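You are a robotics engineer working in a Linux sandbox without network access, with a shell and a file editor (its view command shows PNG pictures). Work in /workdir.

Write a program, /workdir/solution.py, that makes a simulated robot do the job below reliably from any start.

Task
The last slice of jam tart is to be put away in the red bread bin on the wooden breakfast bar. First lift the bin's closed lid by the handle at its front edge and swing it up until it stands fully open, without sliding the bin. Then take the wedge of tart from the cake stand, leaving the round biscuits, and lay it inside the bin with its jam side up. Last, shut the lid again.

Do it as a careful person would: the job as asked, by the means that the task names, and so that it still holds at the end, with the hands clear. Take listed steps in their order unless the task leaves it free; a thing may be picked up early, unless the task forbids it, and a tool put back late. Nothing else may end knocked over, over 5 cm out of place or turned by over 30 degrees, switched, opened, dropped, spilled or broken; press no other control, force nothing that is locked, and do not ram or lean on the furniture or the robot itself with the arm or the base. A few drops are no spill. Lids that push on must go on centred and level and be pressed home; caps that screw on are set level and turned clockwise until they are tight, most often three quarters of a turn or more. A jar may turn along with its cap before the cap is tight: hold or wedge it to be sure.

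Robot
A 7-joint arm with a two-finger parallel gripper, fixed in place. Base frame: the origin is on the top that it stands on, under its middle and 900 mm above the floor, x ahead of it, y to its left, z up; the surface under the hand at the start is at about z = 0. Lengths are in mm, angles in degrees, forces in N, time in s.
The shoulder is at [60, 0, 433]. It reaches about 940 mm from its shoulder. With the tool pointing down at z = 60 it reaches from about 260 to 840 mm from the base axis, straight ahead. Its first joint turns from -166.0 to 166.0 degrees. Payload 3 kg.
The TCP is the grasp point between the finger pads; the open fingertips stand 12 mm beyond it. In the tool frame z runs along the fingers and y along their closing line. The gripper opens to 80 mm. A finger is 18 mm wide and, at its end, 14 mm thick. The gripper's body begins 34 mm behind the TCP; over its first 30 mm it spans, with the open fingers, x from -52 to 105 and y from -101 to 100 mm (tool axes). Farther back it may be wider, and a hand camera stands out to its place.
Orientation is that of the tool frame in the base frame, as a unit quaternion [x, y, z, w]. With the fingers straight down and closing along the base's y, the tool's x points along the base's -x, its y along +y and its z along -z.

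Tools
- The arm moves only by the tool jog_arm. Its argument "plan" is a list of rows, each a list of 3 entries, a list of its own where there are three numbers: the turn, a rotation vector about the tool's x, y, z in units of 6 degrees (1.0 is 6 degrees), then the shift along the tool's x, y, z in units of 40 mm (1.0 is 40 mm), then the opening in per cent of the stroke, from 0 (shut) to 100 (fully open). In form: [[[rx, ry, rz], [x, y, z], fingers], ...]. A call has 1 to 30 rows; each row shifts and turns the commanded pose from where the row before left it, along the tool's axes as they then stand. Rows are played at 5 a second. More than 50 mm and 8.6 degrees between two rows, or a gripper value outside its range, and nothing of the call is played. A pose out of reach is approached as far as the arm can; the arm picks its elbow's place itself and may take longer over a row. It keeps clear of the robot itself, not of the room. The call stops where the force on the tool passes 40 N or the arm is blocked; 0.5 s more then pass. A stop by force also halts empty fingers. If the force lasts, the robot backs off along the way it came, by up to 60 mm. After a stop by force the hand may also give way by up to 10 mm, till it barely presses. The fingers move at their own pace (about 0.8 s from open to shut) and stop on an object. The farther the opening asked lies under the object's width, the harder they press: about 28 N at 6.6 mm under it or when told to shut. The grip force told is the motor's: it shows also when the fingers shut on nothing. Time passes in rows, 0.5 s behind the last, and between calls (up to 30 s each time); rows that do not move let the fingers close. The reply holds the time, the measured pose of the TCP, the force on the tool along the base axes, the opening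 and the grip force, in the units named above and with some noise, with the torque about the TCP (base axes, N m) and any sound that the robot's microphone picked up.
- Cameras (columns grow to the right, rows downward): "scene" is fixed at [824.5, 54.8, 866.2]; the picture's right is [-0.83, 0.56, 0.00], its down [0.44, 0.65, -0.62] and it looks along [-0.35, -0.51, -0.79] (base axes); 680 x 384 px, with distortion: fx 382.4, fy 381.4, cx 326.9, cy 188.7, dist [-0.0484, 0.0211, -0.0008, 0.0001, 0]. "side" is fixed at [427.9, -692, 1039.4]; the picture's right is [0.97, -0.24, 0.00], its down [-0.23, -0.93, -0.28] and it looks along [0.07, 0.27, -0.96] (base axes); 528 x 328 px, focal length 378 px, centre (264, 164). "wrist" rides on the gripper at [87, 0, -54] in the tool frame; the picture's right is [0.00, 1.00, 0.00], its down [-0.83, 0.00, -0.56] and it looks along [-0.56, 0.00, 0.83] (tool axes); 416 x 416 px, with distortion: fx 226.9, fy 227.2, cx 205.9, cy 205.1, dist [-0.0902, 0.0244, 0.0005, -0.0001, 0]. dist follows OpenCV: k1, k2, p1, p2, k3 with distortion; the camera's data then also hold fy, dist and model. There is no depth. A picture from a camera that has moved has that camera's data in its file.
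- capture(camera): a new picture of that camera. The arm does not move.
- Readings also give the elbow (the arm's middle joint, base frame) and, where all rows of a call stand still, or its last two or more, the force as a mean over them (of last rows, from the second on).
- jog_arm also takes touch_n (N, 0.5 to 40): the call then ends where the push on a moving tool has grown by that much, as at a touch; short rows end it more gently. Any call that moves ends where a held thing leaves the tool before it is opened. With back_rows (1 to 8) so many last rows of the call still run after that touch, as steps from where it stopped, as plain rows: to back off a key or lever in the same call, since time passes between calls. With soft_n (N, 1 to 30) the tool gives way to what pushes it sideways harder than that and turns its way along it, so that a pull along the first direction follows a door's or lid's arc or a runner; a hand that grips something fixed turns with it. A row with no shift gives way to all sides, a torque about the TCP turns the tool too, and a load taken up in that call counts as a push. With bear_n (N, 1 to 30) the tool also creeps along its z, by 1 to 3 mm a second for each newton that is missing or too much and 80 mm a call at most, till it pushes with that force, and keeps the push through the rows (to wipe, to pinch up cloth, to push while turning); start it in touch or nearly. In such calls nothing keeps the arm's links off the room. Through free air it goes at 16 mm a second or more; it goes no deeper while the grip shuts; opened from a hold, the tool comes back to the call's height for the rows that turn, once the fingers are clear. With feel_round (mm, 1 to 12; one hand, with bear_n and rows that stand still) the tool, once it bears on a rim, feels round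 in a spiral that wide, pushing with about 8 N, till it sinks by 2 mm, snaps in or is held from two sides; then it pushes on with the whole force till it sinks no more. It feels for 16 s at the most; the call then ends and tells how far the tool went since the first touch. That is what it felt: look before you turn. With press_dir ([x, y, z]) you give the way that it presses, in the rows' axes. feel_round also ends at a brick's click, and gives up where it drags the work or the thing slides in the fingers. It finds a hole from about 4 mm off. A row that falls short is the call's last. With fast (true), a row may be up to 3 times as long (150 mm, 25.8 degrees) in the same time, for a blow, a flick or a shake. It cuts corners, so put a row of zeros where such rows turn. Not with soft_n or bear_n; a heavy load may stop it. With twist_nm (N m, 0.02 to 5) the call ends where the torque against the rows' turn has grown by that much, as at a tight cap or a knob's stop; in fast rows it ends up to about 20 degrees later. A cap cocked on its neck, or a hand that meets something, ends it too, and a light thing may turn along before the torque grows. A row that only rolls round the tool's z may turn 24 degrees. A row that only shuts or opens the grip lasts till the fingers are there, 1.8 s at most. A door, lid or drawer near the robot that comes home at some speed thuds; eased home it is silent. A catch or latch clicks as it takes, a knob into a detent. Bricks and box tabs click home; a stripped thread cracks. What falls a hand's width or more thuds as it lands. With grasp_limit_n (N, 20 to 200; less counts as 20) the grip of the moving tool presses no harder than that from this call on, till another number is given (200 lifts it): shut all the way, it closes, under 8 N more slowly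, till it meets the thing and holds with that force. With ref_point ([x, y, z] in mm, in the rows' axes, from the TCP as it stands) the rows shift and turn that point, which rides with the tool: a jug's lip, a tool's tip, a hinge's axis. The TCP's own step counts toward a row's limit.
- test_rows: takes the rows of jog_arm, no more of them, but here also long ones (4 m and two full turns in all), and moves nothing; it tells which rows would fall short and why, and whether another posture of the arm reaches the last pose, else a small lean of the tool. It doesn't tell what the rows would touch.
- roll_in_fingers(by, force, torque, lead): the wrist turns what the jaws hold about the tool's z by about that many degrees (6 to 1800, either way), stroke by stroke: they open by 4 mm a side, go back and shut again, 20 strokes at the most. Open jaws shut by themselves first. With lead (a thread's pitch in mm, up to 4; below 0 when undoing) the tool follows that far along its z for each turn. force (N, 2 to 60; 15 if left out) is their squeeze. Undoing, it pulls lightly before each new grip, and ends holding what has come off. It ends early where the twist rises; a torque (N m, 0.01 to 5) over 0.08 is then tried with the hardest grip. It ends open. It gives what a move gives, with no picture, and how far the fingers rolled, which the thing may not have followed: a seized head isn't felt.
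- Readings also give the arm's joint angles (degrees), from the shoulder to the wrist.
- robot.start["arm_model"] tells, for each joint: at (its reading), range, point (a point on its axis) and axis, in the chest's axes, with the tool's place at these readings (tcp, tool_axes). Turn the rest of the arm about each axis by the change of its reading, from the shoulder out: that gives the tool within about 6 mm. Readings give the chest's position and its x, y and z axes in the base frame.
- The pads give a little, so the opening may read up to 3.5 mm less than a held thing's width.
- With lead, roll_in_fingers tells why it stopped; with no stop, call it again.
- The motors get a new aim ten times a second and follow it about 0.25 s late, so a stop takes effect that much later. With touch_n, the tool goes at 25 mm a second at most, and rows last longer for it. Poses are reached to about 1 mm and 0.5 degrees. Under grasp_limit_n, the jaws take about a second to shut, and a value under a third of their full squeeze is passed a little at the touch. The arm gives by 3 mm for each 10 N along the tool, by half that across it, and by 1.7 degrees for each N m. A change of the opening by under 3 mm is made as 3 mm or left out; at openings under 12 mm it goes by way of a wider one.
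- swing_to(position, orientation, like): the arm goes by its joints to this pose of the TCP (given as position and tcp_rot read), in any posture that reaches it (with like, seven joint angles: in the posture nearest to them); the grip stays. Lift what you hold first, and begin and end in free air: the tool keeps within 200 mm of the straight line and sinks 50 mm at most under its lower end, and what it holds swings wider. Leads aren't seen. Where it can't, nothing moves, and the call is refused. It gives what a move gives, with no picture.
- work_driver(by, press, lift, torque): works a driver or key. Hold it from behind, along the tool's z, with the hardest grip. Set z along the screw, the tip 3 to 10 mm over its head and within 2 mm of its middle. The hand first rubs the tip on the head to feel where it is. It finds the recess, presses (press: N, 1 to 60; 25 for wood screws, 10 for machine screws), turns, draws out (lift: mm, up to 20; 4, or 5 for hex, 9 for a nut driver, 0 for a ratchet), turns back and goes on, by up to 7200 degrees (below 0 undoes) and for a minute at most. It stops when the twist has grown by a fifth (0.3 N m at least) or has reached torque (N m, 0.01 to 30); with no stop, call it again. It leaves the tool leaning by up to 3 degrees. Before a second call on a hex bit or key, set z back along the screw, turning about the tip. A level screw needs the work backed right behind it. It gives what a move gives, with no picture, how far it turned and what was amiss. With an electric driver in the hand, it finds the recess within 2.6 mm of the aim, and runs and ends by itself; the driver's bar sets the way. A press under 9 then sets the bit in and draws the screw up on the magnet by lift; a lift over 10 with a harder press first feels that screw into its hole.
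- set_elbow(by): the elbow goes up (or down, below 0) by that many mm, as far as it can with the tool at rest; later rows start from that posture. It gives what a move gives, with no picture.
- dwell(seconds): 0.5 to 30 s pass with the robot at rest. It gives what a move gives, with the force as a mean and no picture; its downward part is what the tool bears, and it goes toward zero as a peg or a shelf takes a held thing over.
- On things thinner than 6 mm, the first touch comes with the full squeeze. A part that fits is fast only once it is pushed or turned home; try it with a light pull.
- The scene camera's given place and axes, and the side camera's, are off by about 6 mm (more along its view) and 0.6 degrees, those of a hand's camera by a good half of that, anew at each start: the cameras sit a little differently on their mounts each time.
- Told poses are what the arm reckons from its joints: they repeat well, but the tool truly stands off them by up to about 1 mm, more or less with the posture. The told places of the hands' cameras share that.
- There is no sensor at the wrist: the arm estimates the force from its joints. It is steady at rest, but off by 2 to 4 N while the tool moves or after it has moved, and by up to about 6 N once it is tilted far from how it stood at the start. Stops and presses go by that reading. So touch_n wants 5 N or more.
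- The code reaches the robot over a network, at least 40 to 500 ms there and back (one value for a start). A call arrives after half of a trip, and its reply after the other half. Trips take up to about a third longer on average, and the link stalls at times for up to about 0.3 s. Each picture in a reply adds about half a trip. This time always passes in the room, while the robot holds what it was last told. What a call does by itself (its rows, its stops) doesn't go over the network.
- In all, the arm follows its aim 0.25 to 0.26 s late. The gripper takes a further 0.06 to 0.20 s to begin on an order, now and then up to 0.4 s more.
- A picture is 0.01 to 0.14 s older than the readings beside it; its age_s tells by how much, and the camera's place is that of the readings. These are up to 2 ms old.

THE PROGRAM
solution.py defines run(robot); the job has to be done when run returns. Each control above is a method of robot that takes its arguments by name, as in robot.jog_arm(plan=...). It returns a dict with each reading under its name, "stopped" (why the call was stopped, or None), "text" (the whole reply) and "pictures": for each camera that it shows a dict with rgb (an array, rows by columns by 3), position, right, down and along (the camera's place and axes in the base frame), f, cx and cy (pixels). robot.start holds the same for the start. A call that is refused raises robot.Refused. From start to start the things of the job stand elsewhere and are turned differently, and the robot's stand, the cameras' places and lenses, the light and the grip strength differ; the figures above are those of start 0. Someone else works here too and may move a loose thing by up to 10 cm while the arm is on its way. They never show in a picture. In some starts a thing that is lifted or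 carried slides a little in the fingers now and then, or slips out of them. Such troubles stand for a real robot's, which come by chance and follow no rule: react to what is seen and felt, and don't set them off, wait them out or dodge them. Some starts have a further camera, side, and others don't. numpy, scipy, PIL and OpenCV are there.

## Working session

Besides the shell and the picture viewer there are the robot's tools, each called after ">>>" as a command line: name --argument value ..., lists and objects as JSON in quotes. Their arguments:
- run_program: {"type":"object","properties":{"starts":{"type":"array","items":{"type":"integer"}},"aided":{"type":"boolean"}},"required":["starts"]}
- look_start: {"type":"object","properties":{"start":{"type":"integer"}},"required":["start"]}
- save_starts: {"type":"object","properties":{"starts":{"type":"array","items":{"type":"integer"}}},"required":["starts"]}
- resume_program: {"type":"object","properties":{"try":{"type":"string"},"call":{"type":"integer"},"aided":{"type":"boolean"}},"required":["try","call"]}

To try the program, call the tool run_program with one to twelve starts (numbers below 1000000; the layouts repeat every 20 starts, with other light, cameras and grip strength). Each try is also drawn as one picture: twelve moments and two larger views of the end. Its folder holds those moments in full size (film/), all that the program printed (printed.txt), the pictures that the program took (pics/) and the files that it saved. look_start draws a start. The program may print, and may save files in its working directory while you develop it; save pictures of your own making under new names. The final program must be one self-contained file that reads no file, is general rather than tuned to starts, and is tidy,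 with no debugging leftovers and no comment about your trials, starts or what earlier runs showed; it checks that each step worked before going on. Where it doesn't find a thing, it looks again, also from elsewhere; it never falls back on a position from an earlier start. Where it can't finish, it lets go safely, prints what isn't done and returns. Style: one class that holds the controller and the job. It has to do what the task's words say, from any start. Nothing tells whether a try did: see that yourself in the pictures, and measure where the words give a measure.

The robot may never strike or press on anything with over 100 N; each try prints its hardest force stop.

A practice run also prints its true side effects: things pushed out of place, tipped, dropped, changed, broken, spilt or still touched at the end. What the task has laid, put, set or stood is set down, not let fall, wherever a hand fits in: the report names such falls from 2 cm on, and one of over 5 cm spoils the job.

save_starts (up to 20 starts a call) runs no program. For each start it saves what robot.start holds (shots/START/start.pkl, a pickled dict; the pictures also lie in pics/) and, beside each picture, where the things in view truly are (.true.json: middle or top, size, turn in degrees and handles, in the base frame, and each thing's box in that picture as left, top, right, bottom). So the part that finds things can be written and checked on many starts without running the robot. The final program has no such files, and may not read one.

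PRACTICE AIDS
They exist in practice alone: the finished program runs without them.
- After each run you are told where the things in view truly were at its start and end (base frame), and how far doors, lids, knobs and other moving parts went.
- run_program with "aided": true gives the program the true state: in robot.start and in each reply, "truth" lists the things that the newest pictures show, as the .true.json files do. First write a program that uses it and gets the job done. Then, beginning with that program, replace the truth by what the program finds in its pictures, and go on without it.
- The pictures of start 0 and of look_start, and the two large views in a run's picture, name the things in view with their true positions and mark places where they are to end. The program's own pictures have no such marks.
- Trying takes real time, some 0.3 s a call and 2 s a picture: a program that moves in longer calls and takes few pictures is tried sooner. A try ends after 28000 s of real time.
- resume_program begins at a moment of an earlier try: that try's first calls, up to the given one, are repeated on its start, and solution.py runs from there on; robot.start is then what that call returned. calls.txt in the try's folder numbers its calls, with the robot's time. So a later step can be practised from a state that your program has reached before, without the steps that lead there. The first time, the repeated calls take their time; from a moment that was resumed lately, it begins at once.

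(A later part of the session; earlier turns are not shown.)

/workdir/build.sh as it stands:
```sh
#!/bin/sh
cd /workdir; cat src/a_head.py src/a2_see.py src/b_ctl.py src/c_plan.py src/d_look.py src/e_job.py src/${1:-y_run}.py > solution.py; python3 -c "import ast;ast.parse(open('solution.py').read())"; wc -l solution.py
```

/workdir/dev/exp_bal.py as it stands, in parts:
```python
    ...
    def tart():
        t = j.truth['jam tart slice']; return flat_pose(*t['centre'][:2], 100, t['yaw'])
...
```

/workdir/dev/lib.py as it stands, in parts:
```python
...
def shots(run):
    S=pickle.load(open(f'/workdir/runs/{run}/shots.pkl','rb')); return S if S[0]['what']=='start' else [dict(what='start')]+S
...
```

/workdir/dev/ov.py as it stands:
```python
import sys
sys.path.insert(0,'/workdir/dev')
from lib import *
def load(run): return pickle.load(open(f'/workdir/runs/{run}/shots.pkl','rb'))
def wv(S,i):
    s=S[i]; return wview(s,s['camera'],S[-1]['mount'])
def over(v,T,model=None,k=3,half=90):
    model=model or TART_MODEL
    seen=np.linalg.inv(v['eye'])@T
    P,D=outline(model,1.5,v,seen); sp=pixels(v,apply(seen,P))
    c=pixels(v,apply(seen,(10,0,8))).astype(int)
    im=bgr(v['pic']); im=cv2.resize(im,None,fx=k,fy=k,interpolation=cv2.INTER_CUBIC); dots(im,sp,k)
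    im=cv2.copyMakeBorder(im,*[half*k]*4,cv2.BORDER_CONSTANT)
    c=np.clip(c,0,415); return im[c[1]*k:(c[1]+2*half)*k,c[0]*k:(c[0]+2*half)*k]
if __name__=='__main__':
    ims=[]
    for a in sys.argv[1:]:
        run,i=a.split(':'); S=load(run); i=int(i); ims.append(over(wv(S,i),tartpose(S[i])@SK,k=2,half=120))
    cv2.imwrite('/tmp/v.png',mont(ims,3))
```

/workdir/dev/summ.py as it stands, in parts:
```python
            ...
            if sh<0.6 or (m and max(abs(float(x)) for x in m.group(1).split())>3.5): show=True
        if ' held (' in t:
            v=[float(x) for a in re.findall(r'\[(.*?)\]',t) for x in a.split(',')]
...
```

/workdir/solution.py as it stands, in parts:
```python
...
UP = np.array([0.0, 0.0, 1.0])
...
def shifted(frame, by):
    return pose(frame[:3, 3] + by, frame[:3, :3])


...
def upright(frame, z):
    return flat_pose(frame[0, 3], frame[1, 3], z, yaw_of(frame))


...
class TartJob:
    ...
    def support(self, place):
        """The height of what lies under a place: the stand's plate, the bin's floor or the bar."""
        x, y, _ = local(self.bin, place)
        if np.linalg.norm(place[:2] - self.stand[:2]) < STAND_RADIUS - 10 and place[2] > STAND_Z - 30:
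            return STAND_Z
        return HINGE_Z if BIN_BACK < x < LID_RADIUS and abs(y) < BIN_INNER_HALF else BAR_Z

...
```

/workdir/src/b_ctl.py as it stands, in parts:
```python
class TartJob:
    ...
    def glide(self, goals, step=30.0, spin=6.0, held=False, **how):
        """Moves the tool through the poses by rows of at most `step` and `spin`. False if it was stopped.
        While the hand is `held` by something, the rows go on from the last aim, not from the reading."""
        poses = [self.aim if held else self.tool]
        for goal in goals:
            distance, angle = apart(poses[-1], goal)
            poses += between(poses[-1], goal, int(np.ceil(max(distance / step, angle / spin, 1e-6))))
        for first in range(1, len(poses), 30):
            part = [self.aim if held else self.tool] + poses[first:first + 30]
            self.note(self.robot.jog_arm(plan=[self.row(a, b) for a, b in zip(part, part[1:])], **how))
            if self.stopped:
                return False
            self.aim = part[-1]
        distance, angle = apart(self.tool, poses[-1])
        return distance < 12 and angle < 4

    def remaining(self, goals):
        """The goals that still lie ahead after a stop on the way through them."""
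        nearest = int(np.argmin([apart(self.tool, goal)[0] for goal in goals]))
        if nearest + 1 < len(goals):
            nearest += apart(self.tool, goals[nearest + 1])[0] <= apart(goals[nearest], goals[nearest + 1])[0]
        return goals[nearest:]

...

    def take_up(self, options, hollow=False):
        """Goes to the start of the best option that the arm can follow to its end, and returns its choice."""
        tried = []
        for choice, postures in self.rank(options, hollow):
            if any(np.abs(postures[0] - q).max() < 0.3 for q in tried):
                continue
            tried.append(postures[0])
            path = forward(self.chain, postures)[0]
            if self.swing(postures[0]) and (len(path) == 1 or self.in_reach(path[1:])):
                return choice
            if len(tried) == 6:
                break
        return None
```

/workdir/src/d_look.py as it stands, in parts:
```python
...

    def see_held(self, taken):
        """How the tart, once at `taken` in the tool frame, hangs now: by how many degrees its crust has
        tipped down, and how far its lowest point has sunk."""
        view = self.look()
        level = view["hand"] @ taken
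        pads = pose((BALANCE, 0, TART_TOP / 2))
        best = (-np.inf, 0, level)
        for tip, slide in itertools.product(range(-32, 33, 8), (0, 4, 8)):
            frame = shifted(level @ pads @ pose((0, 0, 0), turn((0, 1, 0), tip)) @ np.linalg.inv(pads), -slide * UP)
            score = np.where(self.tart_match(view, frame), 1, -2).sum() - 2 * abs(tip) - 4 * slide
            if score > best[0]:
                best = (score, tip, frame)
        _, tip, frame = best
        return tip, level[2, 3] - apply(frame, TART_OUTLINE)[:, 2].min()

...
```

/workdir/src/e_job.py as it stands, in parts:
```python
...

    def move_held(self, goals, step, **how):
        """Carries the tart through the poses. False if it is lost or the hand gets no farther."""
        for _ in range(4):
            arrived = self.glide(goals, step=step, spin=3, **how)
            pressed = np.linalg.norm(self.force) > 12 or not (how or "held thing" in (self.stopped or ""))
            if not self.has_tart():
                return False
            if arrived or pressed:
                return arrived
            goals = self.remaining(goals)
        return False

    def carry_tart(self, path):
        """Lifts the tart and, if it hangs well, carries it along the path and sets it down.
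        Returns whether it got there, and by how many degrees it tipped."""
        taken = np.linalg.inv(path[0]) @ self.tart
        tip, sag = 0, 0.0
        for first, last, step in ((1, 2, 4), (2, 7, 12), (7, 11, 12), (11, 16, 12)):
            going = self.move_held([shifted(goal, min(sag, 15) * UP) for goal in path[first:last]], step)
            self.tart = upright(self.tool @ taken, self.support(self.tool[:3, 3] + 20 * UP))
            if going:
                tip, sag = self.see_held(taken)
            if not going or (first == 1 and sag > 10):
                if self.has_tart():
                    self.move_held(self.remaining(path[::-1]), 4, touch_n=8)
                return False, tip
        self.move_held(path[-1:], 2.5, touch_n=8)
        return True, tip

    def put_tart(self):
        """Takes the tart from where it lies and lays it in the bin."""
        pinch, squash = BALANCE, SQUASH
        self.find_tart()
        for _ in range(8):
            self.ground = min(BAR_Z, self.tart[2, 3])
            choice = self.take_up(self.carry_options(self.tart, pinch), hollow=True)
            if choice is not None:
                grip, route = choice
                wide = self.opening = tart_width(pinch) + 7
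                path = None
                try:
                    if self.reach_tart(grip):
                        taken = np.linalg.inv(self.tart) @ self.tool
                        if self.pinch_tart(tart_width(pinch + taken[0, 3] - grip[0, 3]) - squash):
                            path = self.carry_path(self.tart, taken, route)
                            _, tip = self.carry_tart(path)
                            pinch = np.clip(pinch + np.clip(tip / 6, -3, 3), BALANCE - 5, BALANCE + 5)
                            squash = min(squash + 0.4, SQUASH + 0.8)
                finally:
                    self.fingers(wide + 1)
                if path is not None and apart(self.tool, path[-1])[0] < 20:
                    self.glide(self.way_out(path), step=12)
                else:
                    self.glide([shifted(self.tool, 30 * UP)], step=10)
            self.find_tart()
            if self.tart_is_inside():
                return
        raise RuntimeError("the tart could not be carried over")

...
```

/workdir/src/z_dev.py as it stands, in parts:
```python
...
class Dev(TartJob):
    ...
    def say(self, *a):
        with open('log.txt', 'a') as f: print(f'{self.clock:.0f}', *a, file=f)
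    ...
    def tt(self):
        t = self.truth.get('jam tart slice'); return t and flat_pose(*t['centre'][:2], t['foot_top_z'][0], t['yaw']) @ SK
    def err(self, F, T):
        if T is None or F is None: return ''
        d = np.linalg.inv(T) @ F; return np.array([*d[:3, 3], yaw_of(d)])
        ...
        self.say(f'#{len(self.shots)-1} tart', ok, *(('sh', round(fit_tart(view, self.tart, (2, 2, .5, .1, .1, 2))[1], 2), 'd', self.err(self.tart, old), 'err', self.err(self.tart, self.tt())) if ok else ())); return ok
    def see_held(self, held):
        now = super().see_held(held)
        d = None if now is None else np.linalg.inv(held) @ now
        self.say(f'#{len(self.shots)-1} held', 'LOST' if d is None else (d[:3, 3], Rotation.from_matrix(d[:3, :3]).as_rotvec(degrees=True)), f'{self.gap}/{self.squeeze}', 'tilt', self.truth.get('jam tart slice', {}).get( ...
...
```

```bash
cd /workdir && python3 - <<'EOF'
import sys
sys.path.insert(0,'/workdir/dev')
from ov import *
for r in ('019_start0','019_start10','018_start8','019_start4','019_start9'):
    S=load(r); print(r,[(i,round(S[i]['tool'][2,3],1),round(wv(S,i)['tool'][2,3],1),S[i]['truth']['jam tart slice']['foot_top_z'][0]) for i in range(10,15)])
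EOF
grep -n -B1 -A2 pinch runs/019_start0/log.txt runs/019_start10/log.txt | cut -c1-140; sed -n '36,50p' runs/019_start0/calls.txt
```

```text
019_start0 [(10, np.float64(138.5), np.float64(138.8), 100.0), (11, np.float64(139.5), np.float64(139.8), 124.0), (12, np.float64(138.2), np.float64(138.6), 123.0), (13, np.float64(92.7), np.float64(93.3), 77.0), (14, np.float64(63.0), np.float64(63.0), 47.0)]
019_start10 [(10, np.float64(139.2), np.float64(139.1), 100.0), (11, np.float64(138.6), np.float64(138.6), 123.0), (12, np.float64(139.5), np.float64(139.8), 124.0), (13, np.float64(91.2), np.float64(91.5), 76.0), (14, np.float64(62.9), np.float64(63.1), 30.0)]
018_start8 [(10, np.float64(138.2), np.float64(137.9), 100.0), (11, np.float64(135.1), np.float64(135.1), 120.0), (12, np.float64(137.1), np.float64(137.0), 121.0), (13, np.float64(87.6), np.float64(87.7), 72.0), (14, np.float64(60.0), np.float64(59.7), 44.0)]
019_start4 [(10, np.float64(138.6), np.float64(138.3), 100.0), (11, np.float64(136.9), np.float64(136.9), 122.0), (12, np.float64(137.0), np.float64(136.4), 121.0), (13, np.float64(88.6), np.float64(88.8), 74.0), (14, np.float64(61.1), np.float64(60.7), 45.0)]
019_start9 [(10, np.float64(138.3), np.float64(138.3), 100.0), (11, np.float64(138.3), np.float64(138.0), 122.0), (12, np.float64(134.2), np.float64(134.6), 118.0), (13, np.float64(89.9), np.float64(90.1), 73.0), (14, np.float64(60.1), np.float64(59.9), 43.0)]
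runs/019_start0/log.txt-18-53 #10 tart True sh 0.81 d [-0.7  0.2  0.   0.1] err [-0.2  0.2  0.   0.1]
runs/019_start0/log.txt:19:63 pinch True W 41.9 asked 39.1 hand [ 0.3  0.1 14.9] [39.1] 39.6/1.9 39.2/1.0 39.2/1.4 39.2/1.7 39.2/1.3 39.2/1.
runs/019_start0/log.txt-20-63    stop: stopped in row 1: the held thing left the tool; th F [ 1.2 -0.5 -2.2]
runs/019_start0/log.txt-21-65 #11 held (array([-0. ,  0.7,  5.5]), array([0.8, 0.7, 0.4])) 39.2/0.3 tilt 0
--
runs/019_start10/log.txt-18-62 #10 tart True sh 0.87 d [-1.  -0.4  0.  -0.1] err [-1.  -0.7  0.  -0.5]
runs/019_start10/log.txt:19:74 pinch True W 41.2 asked 38.4 hand [-2.2  0.2 14.5] [38.4] 38.8/2.1 38.6/0.1 38.6/0.7 38.6/1.0 38.6/0.6 38.6/1
runs/019_start10/log.txt-20-76 #11 held (array([-0.9,  0.4,  4.8]), array([1.1, 1.3, 0.4])) 38.6/0.8 tilt 0
runs/019_start10/log.txt-21-82 #12 held (array([ 4.5, -0.2, -1.4]), array([-0.9, -0.8, -0.2])) 38.6/1.1 tilt 1
36 52.9 s jog_arm
37 53.0 s capture
38 55.5 s jog_arm
39 56.6 s jog_arm
40 57.8 s dwell
41 59.0 s dwell
42 60.2 s dwell
43 61.4 s dwell
44 62.6 s dwell
45 63.3 s jog_arm
46 65.2 s jog_arm
47 65.4 s capture
48 70.3 s jog_arm
49 70.4 s capture
50 74.5 s jog_arm
```

```bash
cd /workdir && cat > dev/ed.py <<'EOF'
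def sub(f,a,b,new):
    s=open(f).read(); i=s.index(a); j=s.index(b,i) if b else len(s); open(f,'w').write(s[:i]+new+s[j:])
def rep(f,a,b):
    s=open(f).read(); assert s.count(a)==1,(f,a,s.count(a)); open(f,'w').write(s.replace(a,b))
EOF
python3 - <<'EOF'
exec(open('dev/ed.py').read())
rep('src/b_ctl.py','''        for first in range(1, len(poses), 30):''','''        if "touch_n" in how and not held:
            poses += poses[-1:] * 2     # such a call returns at once, so let the arm catch up in it
        for first in range(1, len(poses), 30):''')
sub('src/e_job.py','    def move_held(','    def put_tart','''    def move_held(self, goals, step, **how):
        """Carries the tart through the poses, going on after a light touch or a false alarm of its loss.
        False if it is lost or the hand gets no farther."""
        for _ in range(4):
            arrived = self.glide(goals, step=step, spin=3, **how)
            mild = any(words in (self.stopped or "") for words in ("held thing", "as was asked"))
            if not self.has_tart():
                return False
            if arrived or not mild:
                return arrived
            goals = self.remaining(goals)
        return False

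    def carry_tart(self, path):
        """Lifts the tart, carries it along the path and sets it down. If it hangs badly at first or the way
        is barred, it is put back. Returns by how many degrees it tipped."""
        taken = np.linalg.inv(path[0]) @ self.tart
        tip, sag = 0, 0.0
        for first, last, step in ((1, 2, 4), (2, 7, 12), (7, 11, 12), (11, 16, 12)):
            going = self.move_held([shifted(goal, min(sag, 15) * UP) for goal in path[first:last]], step)
            self.tart = upright(self.tool @ taken, self.support(self.tool[:3, 3]))
            if going:
                tip, sag = self.see_held(taken)
            if not going or (first == 1 and sag > 10):
                if self.has_tart():
                    self.move_held(self.remaining(path[::-1]), 4, touch_n=8)
                return tip
        self.move_held(path[-1:], 2.5, touch_n=8)
        return tip

''')
rep('src/e_job.py','_, tip = self.carry_tart(path)','tip = self.carry_tart(path)')
sub('src/z_dev.py','    def see_held(self, held):','    def take_up','''    def see_held(self, taken):
        tip, sag = super().see_held(taken); t = self.truth.get('jam tart slice', {})
        self.say(f'#{len(self.shots)-1} held', tip, round(sag, 1), f'{self.gap}/{self.squeeze}', 'tilt', t.get('tilt', ''), 'slid', self.err(self.tool @ taken, self.tt())); return tip, sag
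    def has_tart(self):
        ok = super().has_tart()
        if not ok: self.say('LOST at', self.tool[:3, 3])
        return ok
    def reach_tart(self, grip):
        ok = super().reach_tart(grip); self.say('reach', ok, *([round(self.last_match, 2)] if self.shots[-1]['tool'][2, 3] < self.tart[2, 3] + 25 else [])); return ok
    last_match = 0
    def tart_match(self, view, frame):
        m = super().tart_match(view, frame); self.last_match = m.mean() if len(m) else 0; return m
''')
s=open('dev/summ.py').read()
s=s[:s.index("        if ' held (' in t:")]+'''        if ' held ' in t and t[0]=='#':
            v=[float(x) for a in re.findall(r'\\[(.*?)\\]',t) for x in a.split()]+[float(x) for x in t.split()[2:4]]
            if max(map(abs,v))>3: show=True
        if t.startswith('reach') and not(t.startswith('reach True') and float(t.split()[2])>0.8): show=True
        if show: print('  ',l.split(' ')[0],t[:190])
'''
open('dev/summ.py','w').write(s)
EOF
./build.sh z_dev && python3 -c "import ast;ast.parse(open('solution.py').read())"
```

```text
1320 solution.py
```

>>> run_program --starts '[3,7,2,6,11,18]' --aided true

```text
start 3: the program ran to its end; ended at 146 s after 94 calls; force stops 0; side effects: tart slice broken; picture: runs/020_start3/film.png
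truly, at the start (base frame, mm): bread bin lid middle [371.0, 611.0, 136.0], turned to -0.0 degrees (shut 0.0, open 78.0); jam tart slice middle [706.0, 292.0, 109.0], turned -34.0 degrees; bread bin middle [409.0, 665.0, 113.0], turned -35.0 degrees; calculator key 7 middle [370.0, 162.0, 16.0], slid to -0.0 (shut 0.0, open 3.0); calculator key 4 middle [355.0, 143.0, 16.0], slid to -0.0 (shut 0.0, open 3.0); calculator key 8 middle [389.0, 148.0, 16.0], slid to -0.0 (shut 0.0, open 3.0); walnut middle [135.0, 233.0, 21.0], turned 49.0 degrees; calculator key 1 middle [340.0, 124.0, 16.0], slid to -0.0 (shut 0.0, open 3.0); calculator key 5 middle [374.0, 128.0, 16.0], slid to -0.0 (shut 0.0, open 3.0); calculator clear key middle [325.0, 104.0, 16.0], slid to -0.0 (shut 0.0, open 3.0); calculator key 9 middle [408.0, 133.0, 16.0], slid to -0.0 (shut 0.0, open 3.0); calculator key 2 middle [359.0, 109.0, 16.0], slid to -0.0 (shut 0.0, open 3.0); calculator key 6 middle [393.0, 114.0, 16.0], slid to -0.0 (shut 0.0, open 3.0); calculator middle [390.0, 129.0, 7.0], turned -38.0 degrees; walnut middle [128.0, 174.0, 20.0], turned -46.0 degrees; calculator key 0 middle [344.0, 89.0, 16.0], slid to -0.0 (shut 0.0, open 3.0)
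truly, at the end (base frame, mm): bread bin lid middle [370.0, 610.0, 136.0], turned to -0.0 degrees (shut 0.0, open 78.0); jam tart slice middle [386.0, 633.0, 39.0], turned -123.0 degrees; bread bin middle [409.0, 664.0, 113.0], turned -35.0 degrees
truly, parts that move: bread bin lid turns from 0 (shut) to 78 (open) degrees: -0 at the start, -0 to 78 on the way, -0 at the end; calculator key 7 slides from 0 (shut) to 3 (open) mm: -0 at the start, -0 to -0 on the way, -0 at the end; calculator key 4 slides from 0 (shut) to 3 (open) mm: -0 at the start, -0 to -0 on the way, -0 at the end; calculator key 8 slides from 0 (shut) to 3 (open) mm: -0 at the start, -0 to -0 on the way, -0 at the end; calculator key 1 slides from 0 (shut) to 3 (open) mm: -0 at the start, -0 to -0 on the way, -0 at the end; calculator key 5 slides from 0 (shut) to 3 (open) mm: -0 at the start, -0 to -0 on the way, -0 at the end; calculator clear key slides from 0 (shut) to 3 (open) mm: -0 at the start, -0 to -0 on the way, -0 at the end; calculator key 9 slides from 0 (shut) to 3 (open) mm: -0 at the start, -0 to -0 on the way, -0 at the end
Done: the tart lies in the bin and the lid is shut.

start 7: the program ran to its end; ended at 144 s after 102 calls; force stops 0; side effects: tart slice tipped; tart slice was dropped, not set down; jam tart slice was let fall 10 cm into its place; picture: runs/020_start7/film.png
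truly, at the start (base frame, mm): bread bin lid middle [363.0, 678.0, 136.0], turned to -0.0 degrees (shut 0.0, open 78.0); jam tart slice middle [666.0, 330.0, 109.0], turned -34.0 degrees; bread bin middle [411.0, 724.0, 113.0], turned -46.0 degrees; calculator key 7 middle [369.0, 160.0, 16.0], slid to -0.0 (shut 0.0, open 3.0); calculator key 8 middle [388.0, 145.0, 16.0], slid to -0.0 (shut 0.0, open 3.0); calculator key 9 middle [407.0, 130.0, 16.0], slid to -0.0 (shut 0.0, open 3.0); calculator key 4 middle [354.0, 140.0, 16.0], slid to -0.0 (shut 0.0, open 3.0); calculator key 5 middle [373.0, 126.0, 16.0], slid to -0.0 (shut 0.0, open 3.0); calculator divide key middle [426.0, 115.0, 16.0], slid to -0.0 (shut 0.0, open 3.0); calculator key 6 middle [392.0, 111.0, 16.0], slid to -0.0 (shut 0.0, open 3.0); calculator key 1 middle [339.0, 121.0, 16.0], slid to -0.0 (shut 0.0, open 3.0); calculator middle [389.0, 127.0, 7.0], turned -38.0 degrees; calculator times key middle [410.0, 96.0, 16.0], slid to -0.0 (shut 0.0, open 3.0); calculator key 2 middle [358.0, 106.0, 16.0], slid to -0.0 (shut 0.0, open 3.0); calculator key 3 middle [376.0, 92.0, 16.0], slid to -0.0 (shut 0.0, open 3.0); dipped biscuit middle [648.0, 423.0, 106.0], turned -66.0 degrees
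truly, at the end (base frame, mm): bread bin lid middle [501.0, 810.0, 160.0], turned to 78.0 degrees (shut 0.0, open 78.0); jam tart slice middle [453.0, 435.0, 29.0], turned -74.0 degrees; bread bin top [418.0, 730.0, 30.0], turned -46.0 degrees; bread bin middle [411.0, 724.0, 113.0], turned -46.0 degrees; nutcracker lever middle [-115.0, 394.0, 180.0], turned to 0.1 degrees (shut 0.0, open 55.0)
truly, parts that move: bread bin lid turns from 0 (shut) to 78 (open) degrees: -0 at the start, -0 to 78 on the way, 78 at the end; calculator key 7 slides from 0 (shut) to 3 (open) mm: -0 at the start, -0 to -0 on the way, -0 at the end; calculator key 8 slides from 0 (shut) to 3 (open) mm: -0 at the start, -0 to -0 on the way, -0 at the end; calculator key 9 slides from 0 (shut) to 3 (open) mm: -0 at the start, -0 to -0 on the way, -0 at the end; calculator key 4 slides from 0 (shut) to 3 (open) mm: -0 at the start, -0 to -0 on the way, -0 at the end; calculator key 5 slides from 0 (shut) to 3 (open) mm: -0 at the start, -0 to -0 on the way, -0 at the end; calculator divide key slides from 0 (shut) to 3 (open) mm: -0 at the start, -0 to -0 on the way, -0 at the end; calculator key 6 slides from 0 (shut) to 3 (open) mm: -0 at the start, -0 to -0 on the way, -0 at the end
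Not done: lay the tart in the bin, shut the lid (the tart is nowhere to be seen with its jam side up).

start 2: the program ran to its end; ended at 126 s after 88 calls; force stops 0; side effects: none; picture: runs/020_start2/film.png
truly, at the start (base frame, mm): bread bin lid middle [88.0, 744.0, 136.0], turned to -0.0 degrees (shut 0.0, open 78.0); jam tart slice middle [512.0, 713.0, 109.0], turned 5.0 degrees; bread bin middle [85.0, 810.0, 113.0], turned 3.0 degrees; nutcracker lever middle [-287.0, 239.0, 180.0], turned to 0.1 degrees (shut 0.0, open 55.0)
truly, at the end (base frame, mm): bread bin lid middle [88.0, 744.0, 136.0], turned to -0.0 degrees (shut 0.0, open 78.0); jam tart slice middle [136.0, 781.0, 39.0], turned 35.0 degrees; bread bin middle [85.0, 810.0, 113.0], turned 3.0 degrees
truly, parts that move: bread bin lid turns from 0 (shut) to 78 (open) degrees: -0 at the start, -0 to 78 on the way, -0 at the end; nutcracker lever turns from 0 (shut) to 55 (open) degrees: 0.1 at the start, 0.1 to 0.1 on the way, 0.1 at the end; calculator key 7 slides from 0 (shut) to 3 (open) mm: -0 at the start, -0 to -0 on the way, -0 at the end; calculator key 8 slides from 0 (shut) to 3 (open) mm: -0 at the start, -0 to -0 on the way, -0 at the end; calculator key 4 slides from 0 (shut) to 3 (open) mm: -0 at the start, -0 to -0 on the way, -0 at the end; calculator key 9 slides from 0 (shut) to 3 (open) mm: -0 at the start, -0 to -0 on the way, -0 at the end; calculator key 5 slides from 0 (shut) to 3 (open) mm: -0 at the start, -0 to -0 on the way, -0 at the end; calculator divide key slides from 0 (shut) to 3 (open) mm: -0 at the start, -0 to -0 on the way, -0 at the end
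Done: the tart lies in the bin and the lid is shut.

start 6: the program ran to its end; ended at 136 s after 88 calls; force stops 0; side effects: none; picture: runs/020_start6/film.png
truly, at the start (base frame, mm): bread bin lid middle [275.0, -216.0, 136.0], turned to -0.0 degrees (shut 0.0, open 78.0); jam tart slice middle [288.0, -676.0, 109.0], turned -73.0 degrees; bread bin middle [342.0, -210.0, 113.0], turned -85.0 degrees
truly, at the end (base frame, mm): bread bin lid middle [275.0, -216.0, 136.0], turned to -0.0 degrees (shut 0.0, open 78.0); jam tart slice middle [301.0, -216.0, 39.0], turned 7.0 degrees; bread bin middle [342.0, -210.0, 113.0], turned -85.0 degrees
truly, parts that move: bread bin lid turns from 0 (shut) to 78 (open) degrees: -0 at the start, -0 to 78 on the way, -0 at the end; calculator divide key slides from 0 (shut) to 3 (open) mm: -0 at the start, -0 to -0 on the way, -0 at the end; calculator key 9 slides from 0 (shut) to 3 (open) mm: -0 at the start, -0 to -0 on the way, -0 at the end; calculator key 8 slides from 0 (shut) to 3 (open) mm: -0 at the start, -0 to -0 on the way, -0 at the end; calculator times key slides from 0 (shut) to 3 (open) mm: -0 at the start, -0 to -0 on the way, -0 at the end; calculator key 7 slides from 0 (shut) to 3 (open) mm: -0 at the start, -0 to -0 on the way, -0 at the end
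Done: the tart lies in the bin and the lid is shut.

start 11: the program ran to its end; ended at 219 s after 137 calls; force stops 0; side effects: none; picture: runs/020_start11/film.png
truly, at the start (base frame, mm): bread bin lid middle [347.0, -133.0, 136.0], turned to -0.0 degrees (shut 0.0, open 78.0); jam tart slice middle [291.0, -569.0, 109.0], turned -74.0 degrees; bread bin middle [414.0, -134.0, 113.0], turned -91.0 degrees
truly, at the end (base frame, mm): bread bin lid middle [347.0, -133.0, 136.0], turned to -0.0 degrees (shut 0.0, open 78.0); jam tart slice middle [351.0, -134.0, 39.0], turned -29.0 degrees; bread bin middle [413.0, -134.0, 113.0], turned -91.0 degrees
truly, parts that move: bread bin lid turns from 0 (shut) to 78 (open) degrees: -0 at the start, -0 to 78 on the way, -0 at the end; calculator divide key slides from 0 (shut) to 3 (open) mm: -0 at the start, -0 to -0 on the way, -0 at the end; calculator key 9 slides from 0 (shut) to 3 (open) mm: -0 at the start, -0 to -0 on the way, -0 at the end; calculator key 8 slides from 0 (shut) to 3 (open) mm: -0 at the start, -0 to -0 on the way, -0 at the end; calculator key 7 slides from 0 (shut) to 3 (open) mm: -0 at the start, -0 to -0 on the way, -0 at the end; calculator times key slides from 0 (shut) to 3 (open) mm: -0 at the start, -0 to -0 on the way, -0 at the end; calculator key 6 slides from 0 (shut) to 3 (open) mm: -0 at the start, -0 to -0 on the way, -0 at the end; calculator key 5 slides from 0 (shut) to 3 (open) mm: -0 at the start, -0 to -0 on the way, -0 at the end
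Done: the tart lies in the bin and the lid is shut.

start 18: the program ran to its end; ended at 139 s after 100 calls; force stops 0; side effects: none; picture: runs/020_start18/film.png
truly, at the start (base frame, mm): bread bin lid middle [241.0, -231.0, 136.0], turned to -0.0 degrees (shut 0.0, open 78.0); jam tart slice middle [180.0, -712.0, 109.0], turned -82.0 degrees; bread bin middle [307.0, -232.0, 113.0], turned -90.0 degrees
truly, at the end (base frame, mm): bread bin lid middle [241.0, -231.0, 136.0], turned to -0.0 degrees (shut 0.0, open 78.0); jam tart slice middle [264.0, -232.0, 39.0], turned 2.0 degrees; bread bin middle [307.0, -232.0, 113.0], turned -90.0 degrees
truly, parts that move: bread bin lid turns from 0 (shut) to 78 (open) degrees: -0 at the start, -0 to 78 on the way, -0 at the end; calculator key 7 slides from 0 (shut) to 3 (open) mm: -0 at the start, -0 to -0 on the way, -0 at the end; calculator key 8 slides from 0 (shut) to 3 (open) mm: -0 at the start, -0 to -0 on the way, -0 at the end; calculator key 4 slides from 0 (shut) to 3 (open) mm: -0 at the start, -0 to -0 on the way, -0 at the end; calculator key 9 slides from 0 (shut) to 3 (open) mm: -0 at the start, -0 to -0 on the way, -0 at the end; calculator key 5 slides from 0 (shut) to 3 (open) mm: -0 at the start, -0 to -0 on the way, -0 at the end; calculator key 1 slides from 0 (shut) to 3 (open) mm: -0 at the start, -0 to -0 on the way, -0 at the end; calculator divide key slides from 0 (shut) to 3 (open) mm: -0 at the start, -0 to -0 on the way, -0 at the end
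Done: the tart lies in the bin and the lid is shut.
```

```bash
cd /workdir && python3 dev/summ.py 020; grep -v ' bin \| lid ' runs/020_start7/log.txt | cut -c1-200;  grep -v ' bin \| lid ' runs/020_start3/log.txt | cut -c1-200
```

```text
== 020_start2 
  maxF 6.8 bin# 8 ['[ 0.3  2.7  0.  -0.2]'] hold (-1, 54, 56, 12, 0) grip -1.0 32 [ 30. 105. 245. 120.] hold (-1, 49, 48, 12, 0)
   64 pinch True W 40.0 asked 40.0 hand [ 1.4  0.2 17.2] [40.0] 41.0/1.0 40.6/1.2 40.6/1.1 40.6/1.3 40.6/1.4 40.6/1.4 40.6/1.2
   65 #12 held 0 0.1 40.6/1.4 tilt 6 slid [0.6 0.2 8.3 0.1]
   70 #13 held 0 0.1 40.6/1.4 tilt 7 slid [ 0.9 -0.2  9.4 -0.3]
   74 #14 held 0 0.1 40.6/1.3 tilt 7 slid [ 1.1 -0.4  9.2 -0.1]
   78 #15 held 0 0.1 40.6/0.7 tilt 7 slid [ 1.   0.4  8.8 -0.5]
   89 #16 tart True sh 0.54 d [1.9 4.7 0.  2.1] err [4.4 1.8 0.  1.6]
== 020_start3 
  maxF 7.3 bin# 8 ['[ 3.8 -0.6  0.   0.3]'] hold (1, 54, 56, 12, 0) grip -1.0 -12 [-89.  85. 245. 120.] hold (1, 49, 48, 12, 0)
   77 pinch True W 39.7 asked 38.7 hand [ 5.4  0.5 16. ] [39.7] 38.8/17.9 39.8/3.3 40.2/0.8 39.9/0.1 40.0/0.8 40.0/0.4 40.0/0.5 [43.0] 43.0/0.1 [38.7] 37.5/1.6 37.4/1.3 37.4/1.5 37.4/1.7 37.4/1.2 
   104 #16 tart True sh 0.53 d [-5.1 -0.8  0.   1.9] err [-3.9 -1.9  0.   1.9]
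== 020_start6 
  maxF 7.5 bin# 8 ['[ 0.3 -1.1  0.   0.1]'] hold (-1, 49, 56, 24, 25) grip 1.0 12 [ 80.  85. 245. 120.] hold (-1, 49, 56, 24, 25)
   68 pinch True W 40.4 asked 40.4 hand [ 2.8 -0.5 14.3] [40.4] 40.0/1.5 39.8/1.6 39.8/0.7 39.8/1.3 39.8/1.4 39.8/1.3 39.8/0.5
   70 #12 held 8 5.5 39.8/1.4 tilt 1 slid [-0.8  0.7 -3.8 -0.6]
   76 #13 held 0 0.2 39.8/1.4 tilt 1 slid [-0.8  0.6 -3.4 -0.1]
   80 #14 held 0 0.1 39.8/1.6 tilt 1 slid [-0.2  0.2 -3.8 -0.5]
   84 #15 held 8 5.7 39.8/1.0 tilt 1 slid [-0.2  0.1 -3.7 -0.4]
== 020_start7 Not done: lay the tart in the bin, shut the lid (the tart is nowhere to be seen with its jam side up
  maxF 4.3 bin# 4 ['[ 3.5  1.2  0.  -0.1]'] hold (1, 54, 56, 0, 0) grip -1.0 -12 [-100.   85.  245.  120.] grip -1.0 -12 [-100.   85.  245.  120.]
   51 #9 tart True sh 0.75 d [-13.8 -27.4   0.    0. ] err [-0.2 -0.7  0.  -0. ]
   51 reach False
   75 pinch True W 39.7 asked 39.7 hand [ 5.2  0.6 15.3] [39.7] 39.0/8.4 40.2/1.5 39.9/1.4 39.9/0.7 39.9/1.1 39.9/1.0 39.9/0.8
   83    stop: stopped in row 25: the held thing left the tool; t F [ 1.1 -1.3  0.9]
   83    text: xes: [[1.0, 0.0, 0.0], [0.0, 1.0, 0.0], [0.0, 0.0, 1.0]]
   88 LOST at [418.1 422.9 135.7]
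   92 LOST at [418.1 422.9 135.7]
   97 #16 tart False
   103 #17 tart False
   110 #18 tart False
   113 #19 tart False
   116 #20 tart False
   121 #21 tart False
   124 #22 tart False
   128 #23 tart False
   132 #24 tart False
   135 #25 tart False
   138 #26 tart False
== 020_start11 
  maxF 8.3 bin# 8 ['[ 1.7 -0.9  0.   0.3]'] hold (-1, 49, 56, 24, 25) grip -1.0 0 [-105.   85.  145.  195.] grip -1.0 12 [ 45. 105. 195. 160.] grip -1.0 12 [ 45. 105. 195. 160.] hold (-1, 49, 56, 24, 25)
   74 reach False
   100 pinch True W 40.1 asked 40.1 hand [ 4.5 -0.5 15.7] [40.1] 41.1/2.1 40.7/1.6 40.7/1.4 40.7/1.2 40.7/1.5 40.7/1.4 40.7/1.0
   102    stop: stopped in row 6: the held thing left the tool; th F [ 0.1 -0.1 -2.6]
   107 LOST at [ 293.3 -572.8  132.5]
   112 LOST at [ 293.3 -572.8  132.5]
   139 pinch True W 38.9 asked 38.9 hand [ 4.  -0.8 15.5] [38.9] 38.7/5.8 39.4/1.5 39.4/1.5 39.4/1.3 39.4/1.6 39.4/1.0 39.4/1.1
   144    stop: stopped in row 9: the held thing left the tool; th F [ 1.4 -1.4 -2.8]
   147 #22 held 0 0.1 39.2/1.6 tilt 2 slid [ 0.5 -0.4  5.6  0.2]
   152 #23 held 0 0.0 39.2/1.0 tilt 2 slid [-0.  -0.1  5.7 -0.4]
   156 #24 held 0 0.0 39.2/1.3 tilt 2 slid [-0.7 -0.5  4.7 -0.1]
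   166 swing False [ -36.4   21.6  -11.     5.6 -121.9  -50.1  -37.2] None
   175 #25 tart True sh 0.59 d [ 1.3 -1.3  0.   0.6] err [ 0.9 -0.5  0.   0.5]
== 020_start18 
  maxF 6.1 bin# 8 ['[ 1.1 -1.3  0.   0.1]'] hold (-1, 49, 56, 24, 25) grip 1.0 12 [ 84.  85. 245. 120.] grip 1.0 12 [ 83.  85. 245. 120.] hold (-1, 49, 56, 24, 25)
   0 swing False [ -2.4  45.3  -0.3 -24.2 -15.1 -22.8  -1.9] None
   49 #9 tart True sh 0.67 d [-25.3 -17.2   0.    0.8] err [ 0.2 -0.3  0.   0.3]
   49 reach False
   74 pinch True W 39.3 asked 39.3 hand [ 2.7  0.2 14.1] [39.3] 40.1/1.5 39.5/1.6 39.5/1.3 39.5/0.6 39.5/1.1 39.5/1.3 39.5/1.2
   92    stop: stopped in row 8: the held thing left the tool; th F [ 0.2 -1.3 -0.6]
11 hold (1, 54, 56, 0, 0)
36    stop: stopped in row 21: the force on the tool changed b F [ 1.8 -0.7 -1. ]
37    stop: stopped in row 3: the force on the tool changed by F [ 3.4 -0.9 -1.5]
45 #7 tart True sh 0.76 d  err [ 1.3 -1.6  0.  -0.2]
49 grip -1.0 -12 [-100.   85.  245.  120.]
49 #8 tart True sh 0.77 d [-1.4  1.1  0.   0.2] err [-0.1 -0.5  0.  -0. ]
51 #9 tart True sh 0.75 d [-13.8 -27.4   0.    0. ] err [-0.2 -0.7  0.  -0. ]
51 reach False
58 #10 tart True sh 0.74 d [ 1.3  0.4  0.  -0.1] err [ 1.1 -0.3  0.  -0.1]
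61 grip -1.0 -12 [-100.   85.  245.  120.]
61 #11 tart True sh 0.64 d [-1.6 -0.3  0.   0. ] err [-0.5 -0.6  0.  -0. ]
63 #12 tart True sh 0.74 d [ 0.4 -0.3  0.  -0.2] err [-0.  -0.9  0.  -0.2]
64 #13 tart True sh 0.68 d [-0.5 -0.1  0.   0.3] err [-0.5 -1.   0.   0.1]
67 reach True 0.92
75 pinch True W 39.7 asked 39.7 hand [ 5.2  0.6 15.3] [39.7] 39.0/8.4 40.2/1.5 39.9/1.4 39.9/0.7 39.9/1.1 39.9/1.0 39.9/0.8
77 #15 held 0 0.2 39.9/1.6 tilt 0 slid [-0.3  0.   0.4  0.1]
83    stop: stopped in row 25: the held thing left the tool; t F [ 1.1 -1.3  0.9]
83    text: xes: [[1.0, 0.0, 0.0], [0.0, 1.0, 0.0], [0.0, 0.0, 1.0]]
heard: thud
stopped in row 25: the held thing left the tool; the commanded pose is now the measured one
88 LOST at [418.1 422.9 135.7]
92 LOST at [418.1 422.9 135.7]
97 #16 tart False
103 #17 tart False
110 #18 tart False
113 #19 tart False
116 #20 tart False
121 #21 tart False
124 #22 tart False
128 #23 tart False
132 #24 tart False
135 #25 tart False
138 #26 tart False
144 #27 tart False
144 mount [ 2.5 -1.8  8.9] [-0.1  0.2  0.1]
10 hold (1, 54, 56, 12, 0)
35    stop: stopped in row 18: the force on the tool changed b F [ 1.5 -2.1 -2.5]
37    stop: stopped in row 6: the force on the tool changed by F [ 0.9 -1.4 -2.8]
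47 #7 tart True sh 0.64 d  err [0.3 1.1 0.  0.4]
50 grip -1.0 -12 [-89.  85. 245. 120.]
50 #8 tart True sh 0.74 d [-0.9 -0.5  0.   0.2] err [-0.5  0.6  0.   0.5]
53 #9 tart True sh 0.77 d [ 0.7  0.3  0.  -0. ] err [0.1 0.9 0.  0.5]
55 #10 tart True sh 0.76 d [-0.3 -0.1  0.  -0.2] err [-0.1  0.8  0.   0.3]
58    stop: stopped in row 10: the force on the tool changed b F [1.5 0.  1.4]
59 reach True 0.88
70    stop: stopped in row 1: the held thing left the tool; th F [ 1.3 -0.9 -0.1]
77 pinch True W 39.7 asked 38.7 hand [ 5.4  0.5 16. ] [39.7] 38.8/17.9 39.8/3.3 40.2/0.8 39.9/0.1 40.0/0.8 40.0/0.4 40.0/0.5 [43.0] 43.0/0.1 [38.7] 37.5/1.6 37.4/1.3 37.4/1.5 37.4/1.7 37.4/1.2 37.4/1.
79 #12 held 0 0.2 37.4/1.5 tilt 0 slid [1.4 0.8 0.2 0.2]
85 #13 held 0 0.2 37.4/1.4 tilt 0 slid [ 1.2 -0.   0.2  0.6]
89 #14 held 0 0.1 37.4/1.9 tilt 0 slid [ 1.   0.   0.7 -0.2]
93 #15 held 0 0.2 37.4/1.3 tilt 0 slid [-0.2 -0.8  0.8 -0. ]
104 #16 tart True sh 0.53 d [-5.1 -0.8  0.   1.9] err [-3.9 -1.9  0.   1.9]
109 hold (1, 49, 48, 12, 0)
133    stop: stopped in row 17: the force on the tool changed b F [0.9 3.5 0.8]
135    stop: stopped in row 5: the force on the tool changed by F [1.  3.5 1.1]
146 #20 tart False
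146 mount [-1.6  1.3 -3.6] [-0.  -0.1  0.2]
```

```bash
cd /workdir && for d in 013_start71 014_start11 017_start11; do echo "=== $d"; awk '/^def run\(robot\)/{p=1} p' runs/$d/solution.py | tail -n 32 | cut -c1-220; done; echo; cut -c1-200 runs/014_start11/printed.txt | head -34; for d in runs/017_*; do echo == $d; cut -c1-230 $d/printed.txt | head -14; done
```

```text
=== 013_start71
def run(robot):
    def f(l): return f"{l['finger_gap']}/{l['finger_force']}{'!' if l['stopped'] else ''} {l['position']}"
    l=robot.roll_in_fingers(by=-8,force=4,lead=-1)
    print(f(l),l['stopped'],[k for k in l if k not in robot.start][:6]); print(l['text'][-420:])
    for i in range(3): print(f(robot.dwell(seconds=1)))
    robot.capture(camera='wrist')
=== 014_start11
def run(robot):
    job = Dev(robot)
    try: job.run()
    finally: pickle.dump(job.shots, open('shots.pkl', 'wb'))
=== 017_start11
    global GRIP_AT
    j = Dev(robot); j.find_bin()
    def tart():
        t = j.truth['jam tart slice']; return flat_pose(*t['centre'][:2], 100, t['yaw'])
    def state():
        t = j.truth['jam tart slice']; z = j.tool[2, 3]
        return f"[t{t['tilt']} lo{t['foot_top_z'][0]-z:.0f} hi{t['foot_top_z'][1]-z:.0f} f{j.squeeze}]"
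    rng = np.random.default_rng(int(robot.start['pictures']['wrist']['cx'] * 1000))
    lean = rng.choice([0, 12])
    j.glide([shifted(tart() @ tart_grip(1, lean), 250 * UP)]); j.opening = 52
    extra = 0
    for at in rng.permutation([5, 8, 10, 12, 14, 17]):
        GRIP_AT = at; g = tart_grip(1, lean)
        for h in (60, 30, 0, 0): j.glide([shifted(tart() @ g, h * UP)], step=15)
        err = local(tart(), j.tool[:3, 3]) - g[:3, 3]
        W = 43.5 + 0.536 * (at + err[0] - 15); out = f'lean {lean} at {at + err[0]:.1f} W {W:.1f}:'
        for s in (3, 4, 5, 6):
            j.fingers(W - s); tr = [(j.gap, j.squeeze)]; bang = bool(j.stopped)
            for _ in range(3): j.wait(0.5); tr.append((j.gap, j.squeeze))
            f = np.mean([b for a, b in tr[1:]]); out += f" s{s} {tr[0][0]}/{tr[0][1]}{'!' if bang else ''} {tr[-1][0]}/{f:.1f}"
            if f > 0.8: break
            j.fingers(j.opening + 3.3)
        p = j.tool
        for goal, step in ((shifted(p, 24 * UP), 4), (shifted(p, 24 * UP + 25 * p[:3, 1]), 10), (shifted(p, 24 * UP), 10)):
            for _ in range(3):
                if j.glide([goal], step=step): break
            out += ' ' + state()
        j.wait(3); out += ' ' + state(); print(out)
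        if j.squeeze > 0.3 or j.truth['jam tart slice']['centre'][2] > 112:
            for _ in range(3):
                if j.glide([p], step=4): break
        j.fingers(52); j.glide([shifted(j.tool, 40 * UP)])

swing False [ 63.7 -41.9   6.4 -58.7 -77.6  49.5  48.3] the arm was blocked; the commanded pose is now the measured one
swing False [110.9 -40.2 -39.2 -59.5 -73.2  54.3  45.4] the arm was blocked (forearm on something outside); the commanded pose is now the measured one
hold [-1 49 56 24 25] F [ 1.2 -1.4 -1.5] 80.1/0.0 [-136    9   51  167   52   44  -51]  
Traceback (most recent call last):
numpy._core._exceptions._UFuncOutputCastingError: Cannot cast ufunc 'multiply' output from dtype('float64') to dtype('bool') with casting rule 'same_kind'

During handling of the above exception, another exception occurred:

Traceback (most recent call last):
  File "solution.py", line 614, in run
    try: job.run()
         ~~~~~~~^^
  File "solution.py", line 569, in run
    self.move_lid(LID_OPEN)
    ~~~~~~~~~~~~~^^^^^^^^^^
  File "solution.py", line 511, in move_lid
    self.log('at handle', ok)
    ~~~~~~~~^^^^^^^^^^^^^^^^^
  File "solution.py", line 587, in log
    print(tag, *[np.round(x, 1) if not isinstance(x, bool) else x for x in a], 'F', self.force, f'{self.gap}/{self.squeeze}', np.round(np.degrees(self.q)).astype(int) if tag in ('hold', 'grip', 'end',
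                 ~~~~~~~~^^^^^^
numpy._core._exceptions._UFuncOutputCastingError: Cannot cast ufunc 'multiply' output from dtype('float64') to dtype('bool') with casting rule 'same_kind'
== runs/017_start11
lean 0 at 14.6 W 43.3: s3 40.7/1.6 40.5/1.0 [t0 lo-14 hi4 f1.2] [t0 lo-13 hi4 f1.5] [t0 lo-13 hi4 f0.6] [t0 lo-13 hi4 f1.4]
lean 0 at 5.2 W 38.3: s3 35.4/2.1 35.0/1.3 [t0 lo-14 hi4 f1.6] [t0 lo-14 hi3 f0.7] [t0 lo-14 hi4 f1.7] [t0 lo-14 hi3 f1.4]
lean 0 at 7.6 W 39.5: s3 37.0/1.5 36.7/2.1 [t0 lo-14 hi3 f1.3] [t0 lo-13 hi4 f1.3] [t0 lo-14 hi4 f1.9] [t0 lo-13 hi4 f1.6]
lean 0 at 11.0 W 41.3: s3 38.9/2.6 38.1/1.1 [t0 lo-14 hi3 f1.6] [t0 lo-14 hi2 f0.9] [t0 lo-14 hi3 f1.7] [t0 lo-14 hi3 f1.2]
lean 0 at 17.2 W 44.7: s3 41.8/6.7 42.0/6.2 [t0 lo-14 hi4 f1.5] [t0 lo-36 hi-20 f0.0] [t0 lo-36 hi-19 f0.0] [t0 lo-36 hi-19 f0.0]
lean 0 at 14.1 W 43.0: s3 40.5/3.0 39.6/1.7 [t0 lo-23 hi-6 f1.8] [t0 lo-23 hi-5 f1.9] [t0 lo-23 hi-5 f1.4] [t0 lo-23 hi-5 f1.8]
== runs/017_start111
lean 0 at 15.3 W 43.7: s3 39.9/1.8! 39.5/1.5 [t0 lo-14 hi3 f1.2] [t0 lo-14 hi3 f1.0] [t0 lo-14 hi3 f1.7] [t0 lo-14 hi3 f1.8]
lean 0 at 4.9 W 38.1: s3 35.0/2.1 35.3/2.0 [t0 lo-13 hi4 f2.1] [t0 lo-13 hi4 f1.7] [t0 lo-13 hi4 f2.2] [t0 lo-14 hi3 f1.5]
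lean 0 at 7.8 W 39.7: s3 36.8/1.9 36.8/1.8 [t0 lo-14 hi4 f1.5] [t0 lo-13 hi4 f1.8] [t0 lo-14 hi4 f1.1] [t0 lo-14 hi3 f1.7]
lean 0 at 10.5 W 41.1: s3 37.8/1.4! 37.8/1.3 [t0 lo-15 hi3 f1.4] [t0 lo-14 hi4 f1.8] [t0 lo-14 hi3 f1.3] [t0 lo-14 hi3 f1.3]
lean 0 at 17.0 W 44.6: s3 40.2/1.4! 40.2/1.8 [t0 lo-13 hi4 f1.6] [t0 lo-14 hi4 f1.7] [t0 lo-13 hi4 f1.6] [t0 lo-13 hi4 f1.7]
lean 0 at 11.2 W 41.4: s3 38.8/1.6 38.8/1.5 [t0 lo-14 hi3 f1.4] [t0 lo-14 hi3 f2.1] [t0 lo-15 hi2 f1.6] [t0 lo-14 hi3 f1.7]
== runs/017_start51
lean 0 at 14.0 W 43.0: s3 40.5/0.7! 40.1/0.6 s4 38.4/2.0! 38.4/1.3 [t0 lo-12 hi5 f1.7] [t0 lo-12 hi5 f1.6] [t0 lo-13 hi4 f1.8] [t0 lo-13 hi4 f0.8]
lean 0 at 4.3 W 37.8: s3 34.6/2.6 34.2/1.3 [t0 lo-13 hi4 f1.2] [t0 lo-14 hi3 f1.7] [t0 lo-14 hi3 f1.7] [t0 lo-14 hi4 f1.7]
lean 0 at 8.5 W 40.0: s3 31.7/2.6! 37.2/0.4 s4 35.0/2.7! 34.8/2.2 [t0 lo-13 hi4 f2.3] [t0 lo-14 hi3 f2.3] [t0 lo-13 hi4 f1.7] [t0 lo-13 hi4 f2.3]
lean 0 at 9.8 W 40.7: s3 37.2/2.7 36.9/1.3 [t0 lo-14 hi3 f1.3] [t0 lo-14 hi3 f1.5] [t0 lo-13 hi4 f1.4] [t0 lo-13 hi4 f1.5]
lean 0 at 16.3 W 44.2: s3 41.2/1.0 41.0/0.6 s4 34.2/11.3! 40.1/2.4 [t13 lo-30 hi11 f1.3] [t14 lo-32 hi12 f0.7] [t14 lo-32 hi12 f0.8] [t14 lo-32 hi12 f0.5]
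lean 0 at 11.2 W 41.5: s3 38.4/1.4! 38.4/0.8 s4 36.9/1.8! 36.9/1.3 [t0 lo-13 hi4 f1.5] [t0 lo-14 hi4 f1.2] [t0 lo-14 hi4 f1.3] [t0 lo-14 hi3 f1.5]
== runs/017_start71
lean 0 at 14.8 W 43.4: s3 39.4/1.5! 39.4/1.4 [t0 lo-15 hi2 f0.9] [t0 lo-15 hi2 f2.1] [t0 lo-15 hi2 f1.5] [t0 lo-15 hi2 f1.3]
lean 0 at 5.2 W 38.2: s3 29.1/13.7! 35.5/1.1 [t0 lo-38 hi-21 f0.0] [t0 lo-38 hi-21 f0.0] [t0 lo-38 hi-21 f0.0] [t0 lo-38 hi-21 f0.0]
lean 0 at 8.7 W 40.1: s3 37.1/1.5 36.8/1.1 [t0 lo-14 hi3 f1.9] [t0 lo-14 hi3 f1.7] [t0 lo-14 hi3 f1.4] [t0 lo-15 hi2 f1.2]
lean 0 at 9.5 W 40.5: s3 36.2/3.2 35.8/1.4 [t0 lo-13 hi4 f1.0] [t0 lo-14 hi4 f1.2] [t0 lo-14 hi4 f1.0] [t0 lo-14 hi4 f1.1]
lean 0 at 17.1 W 44.6: s3 40.0/1.5 40.0/1.2 [t0 lo-13 hi4 f1.5] [t0 lo-14 hi3 f1.0] [t0 lo-14 hi3 f1.2] [t0 lo-13 hi4 f1.2]
lean 0 at 12.2 W 42.0: s3 37.1/1.6 38.1/7.7 [t0 lo-37 hi-20 f0.1] [t0 lo-37 hi-20 f0.1] [t0 lo-38 hi-21 f0.0] [t0 lo-37 hi-20 f0.1]
```

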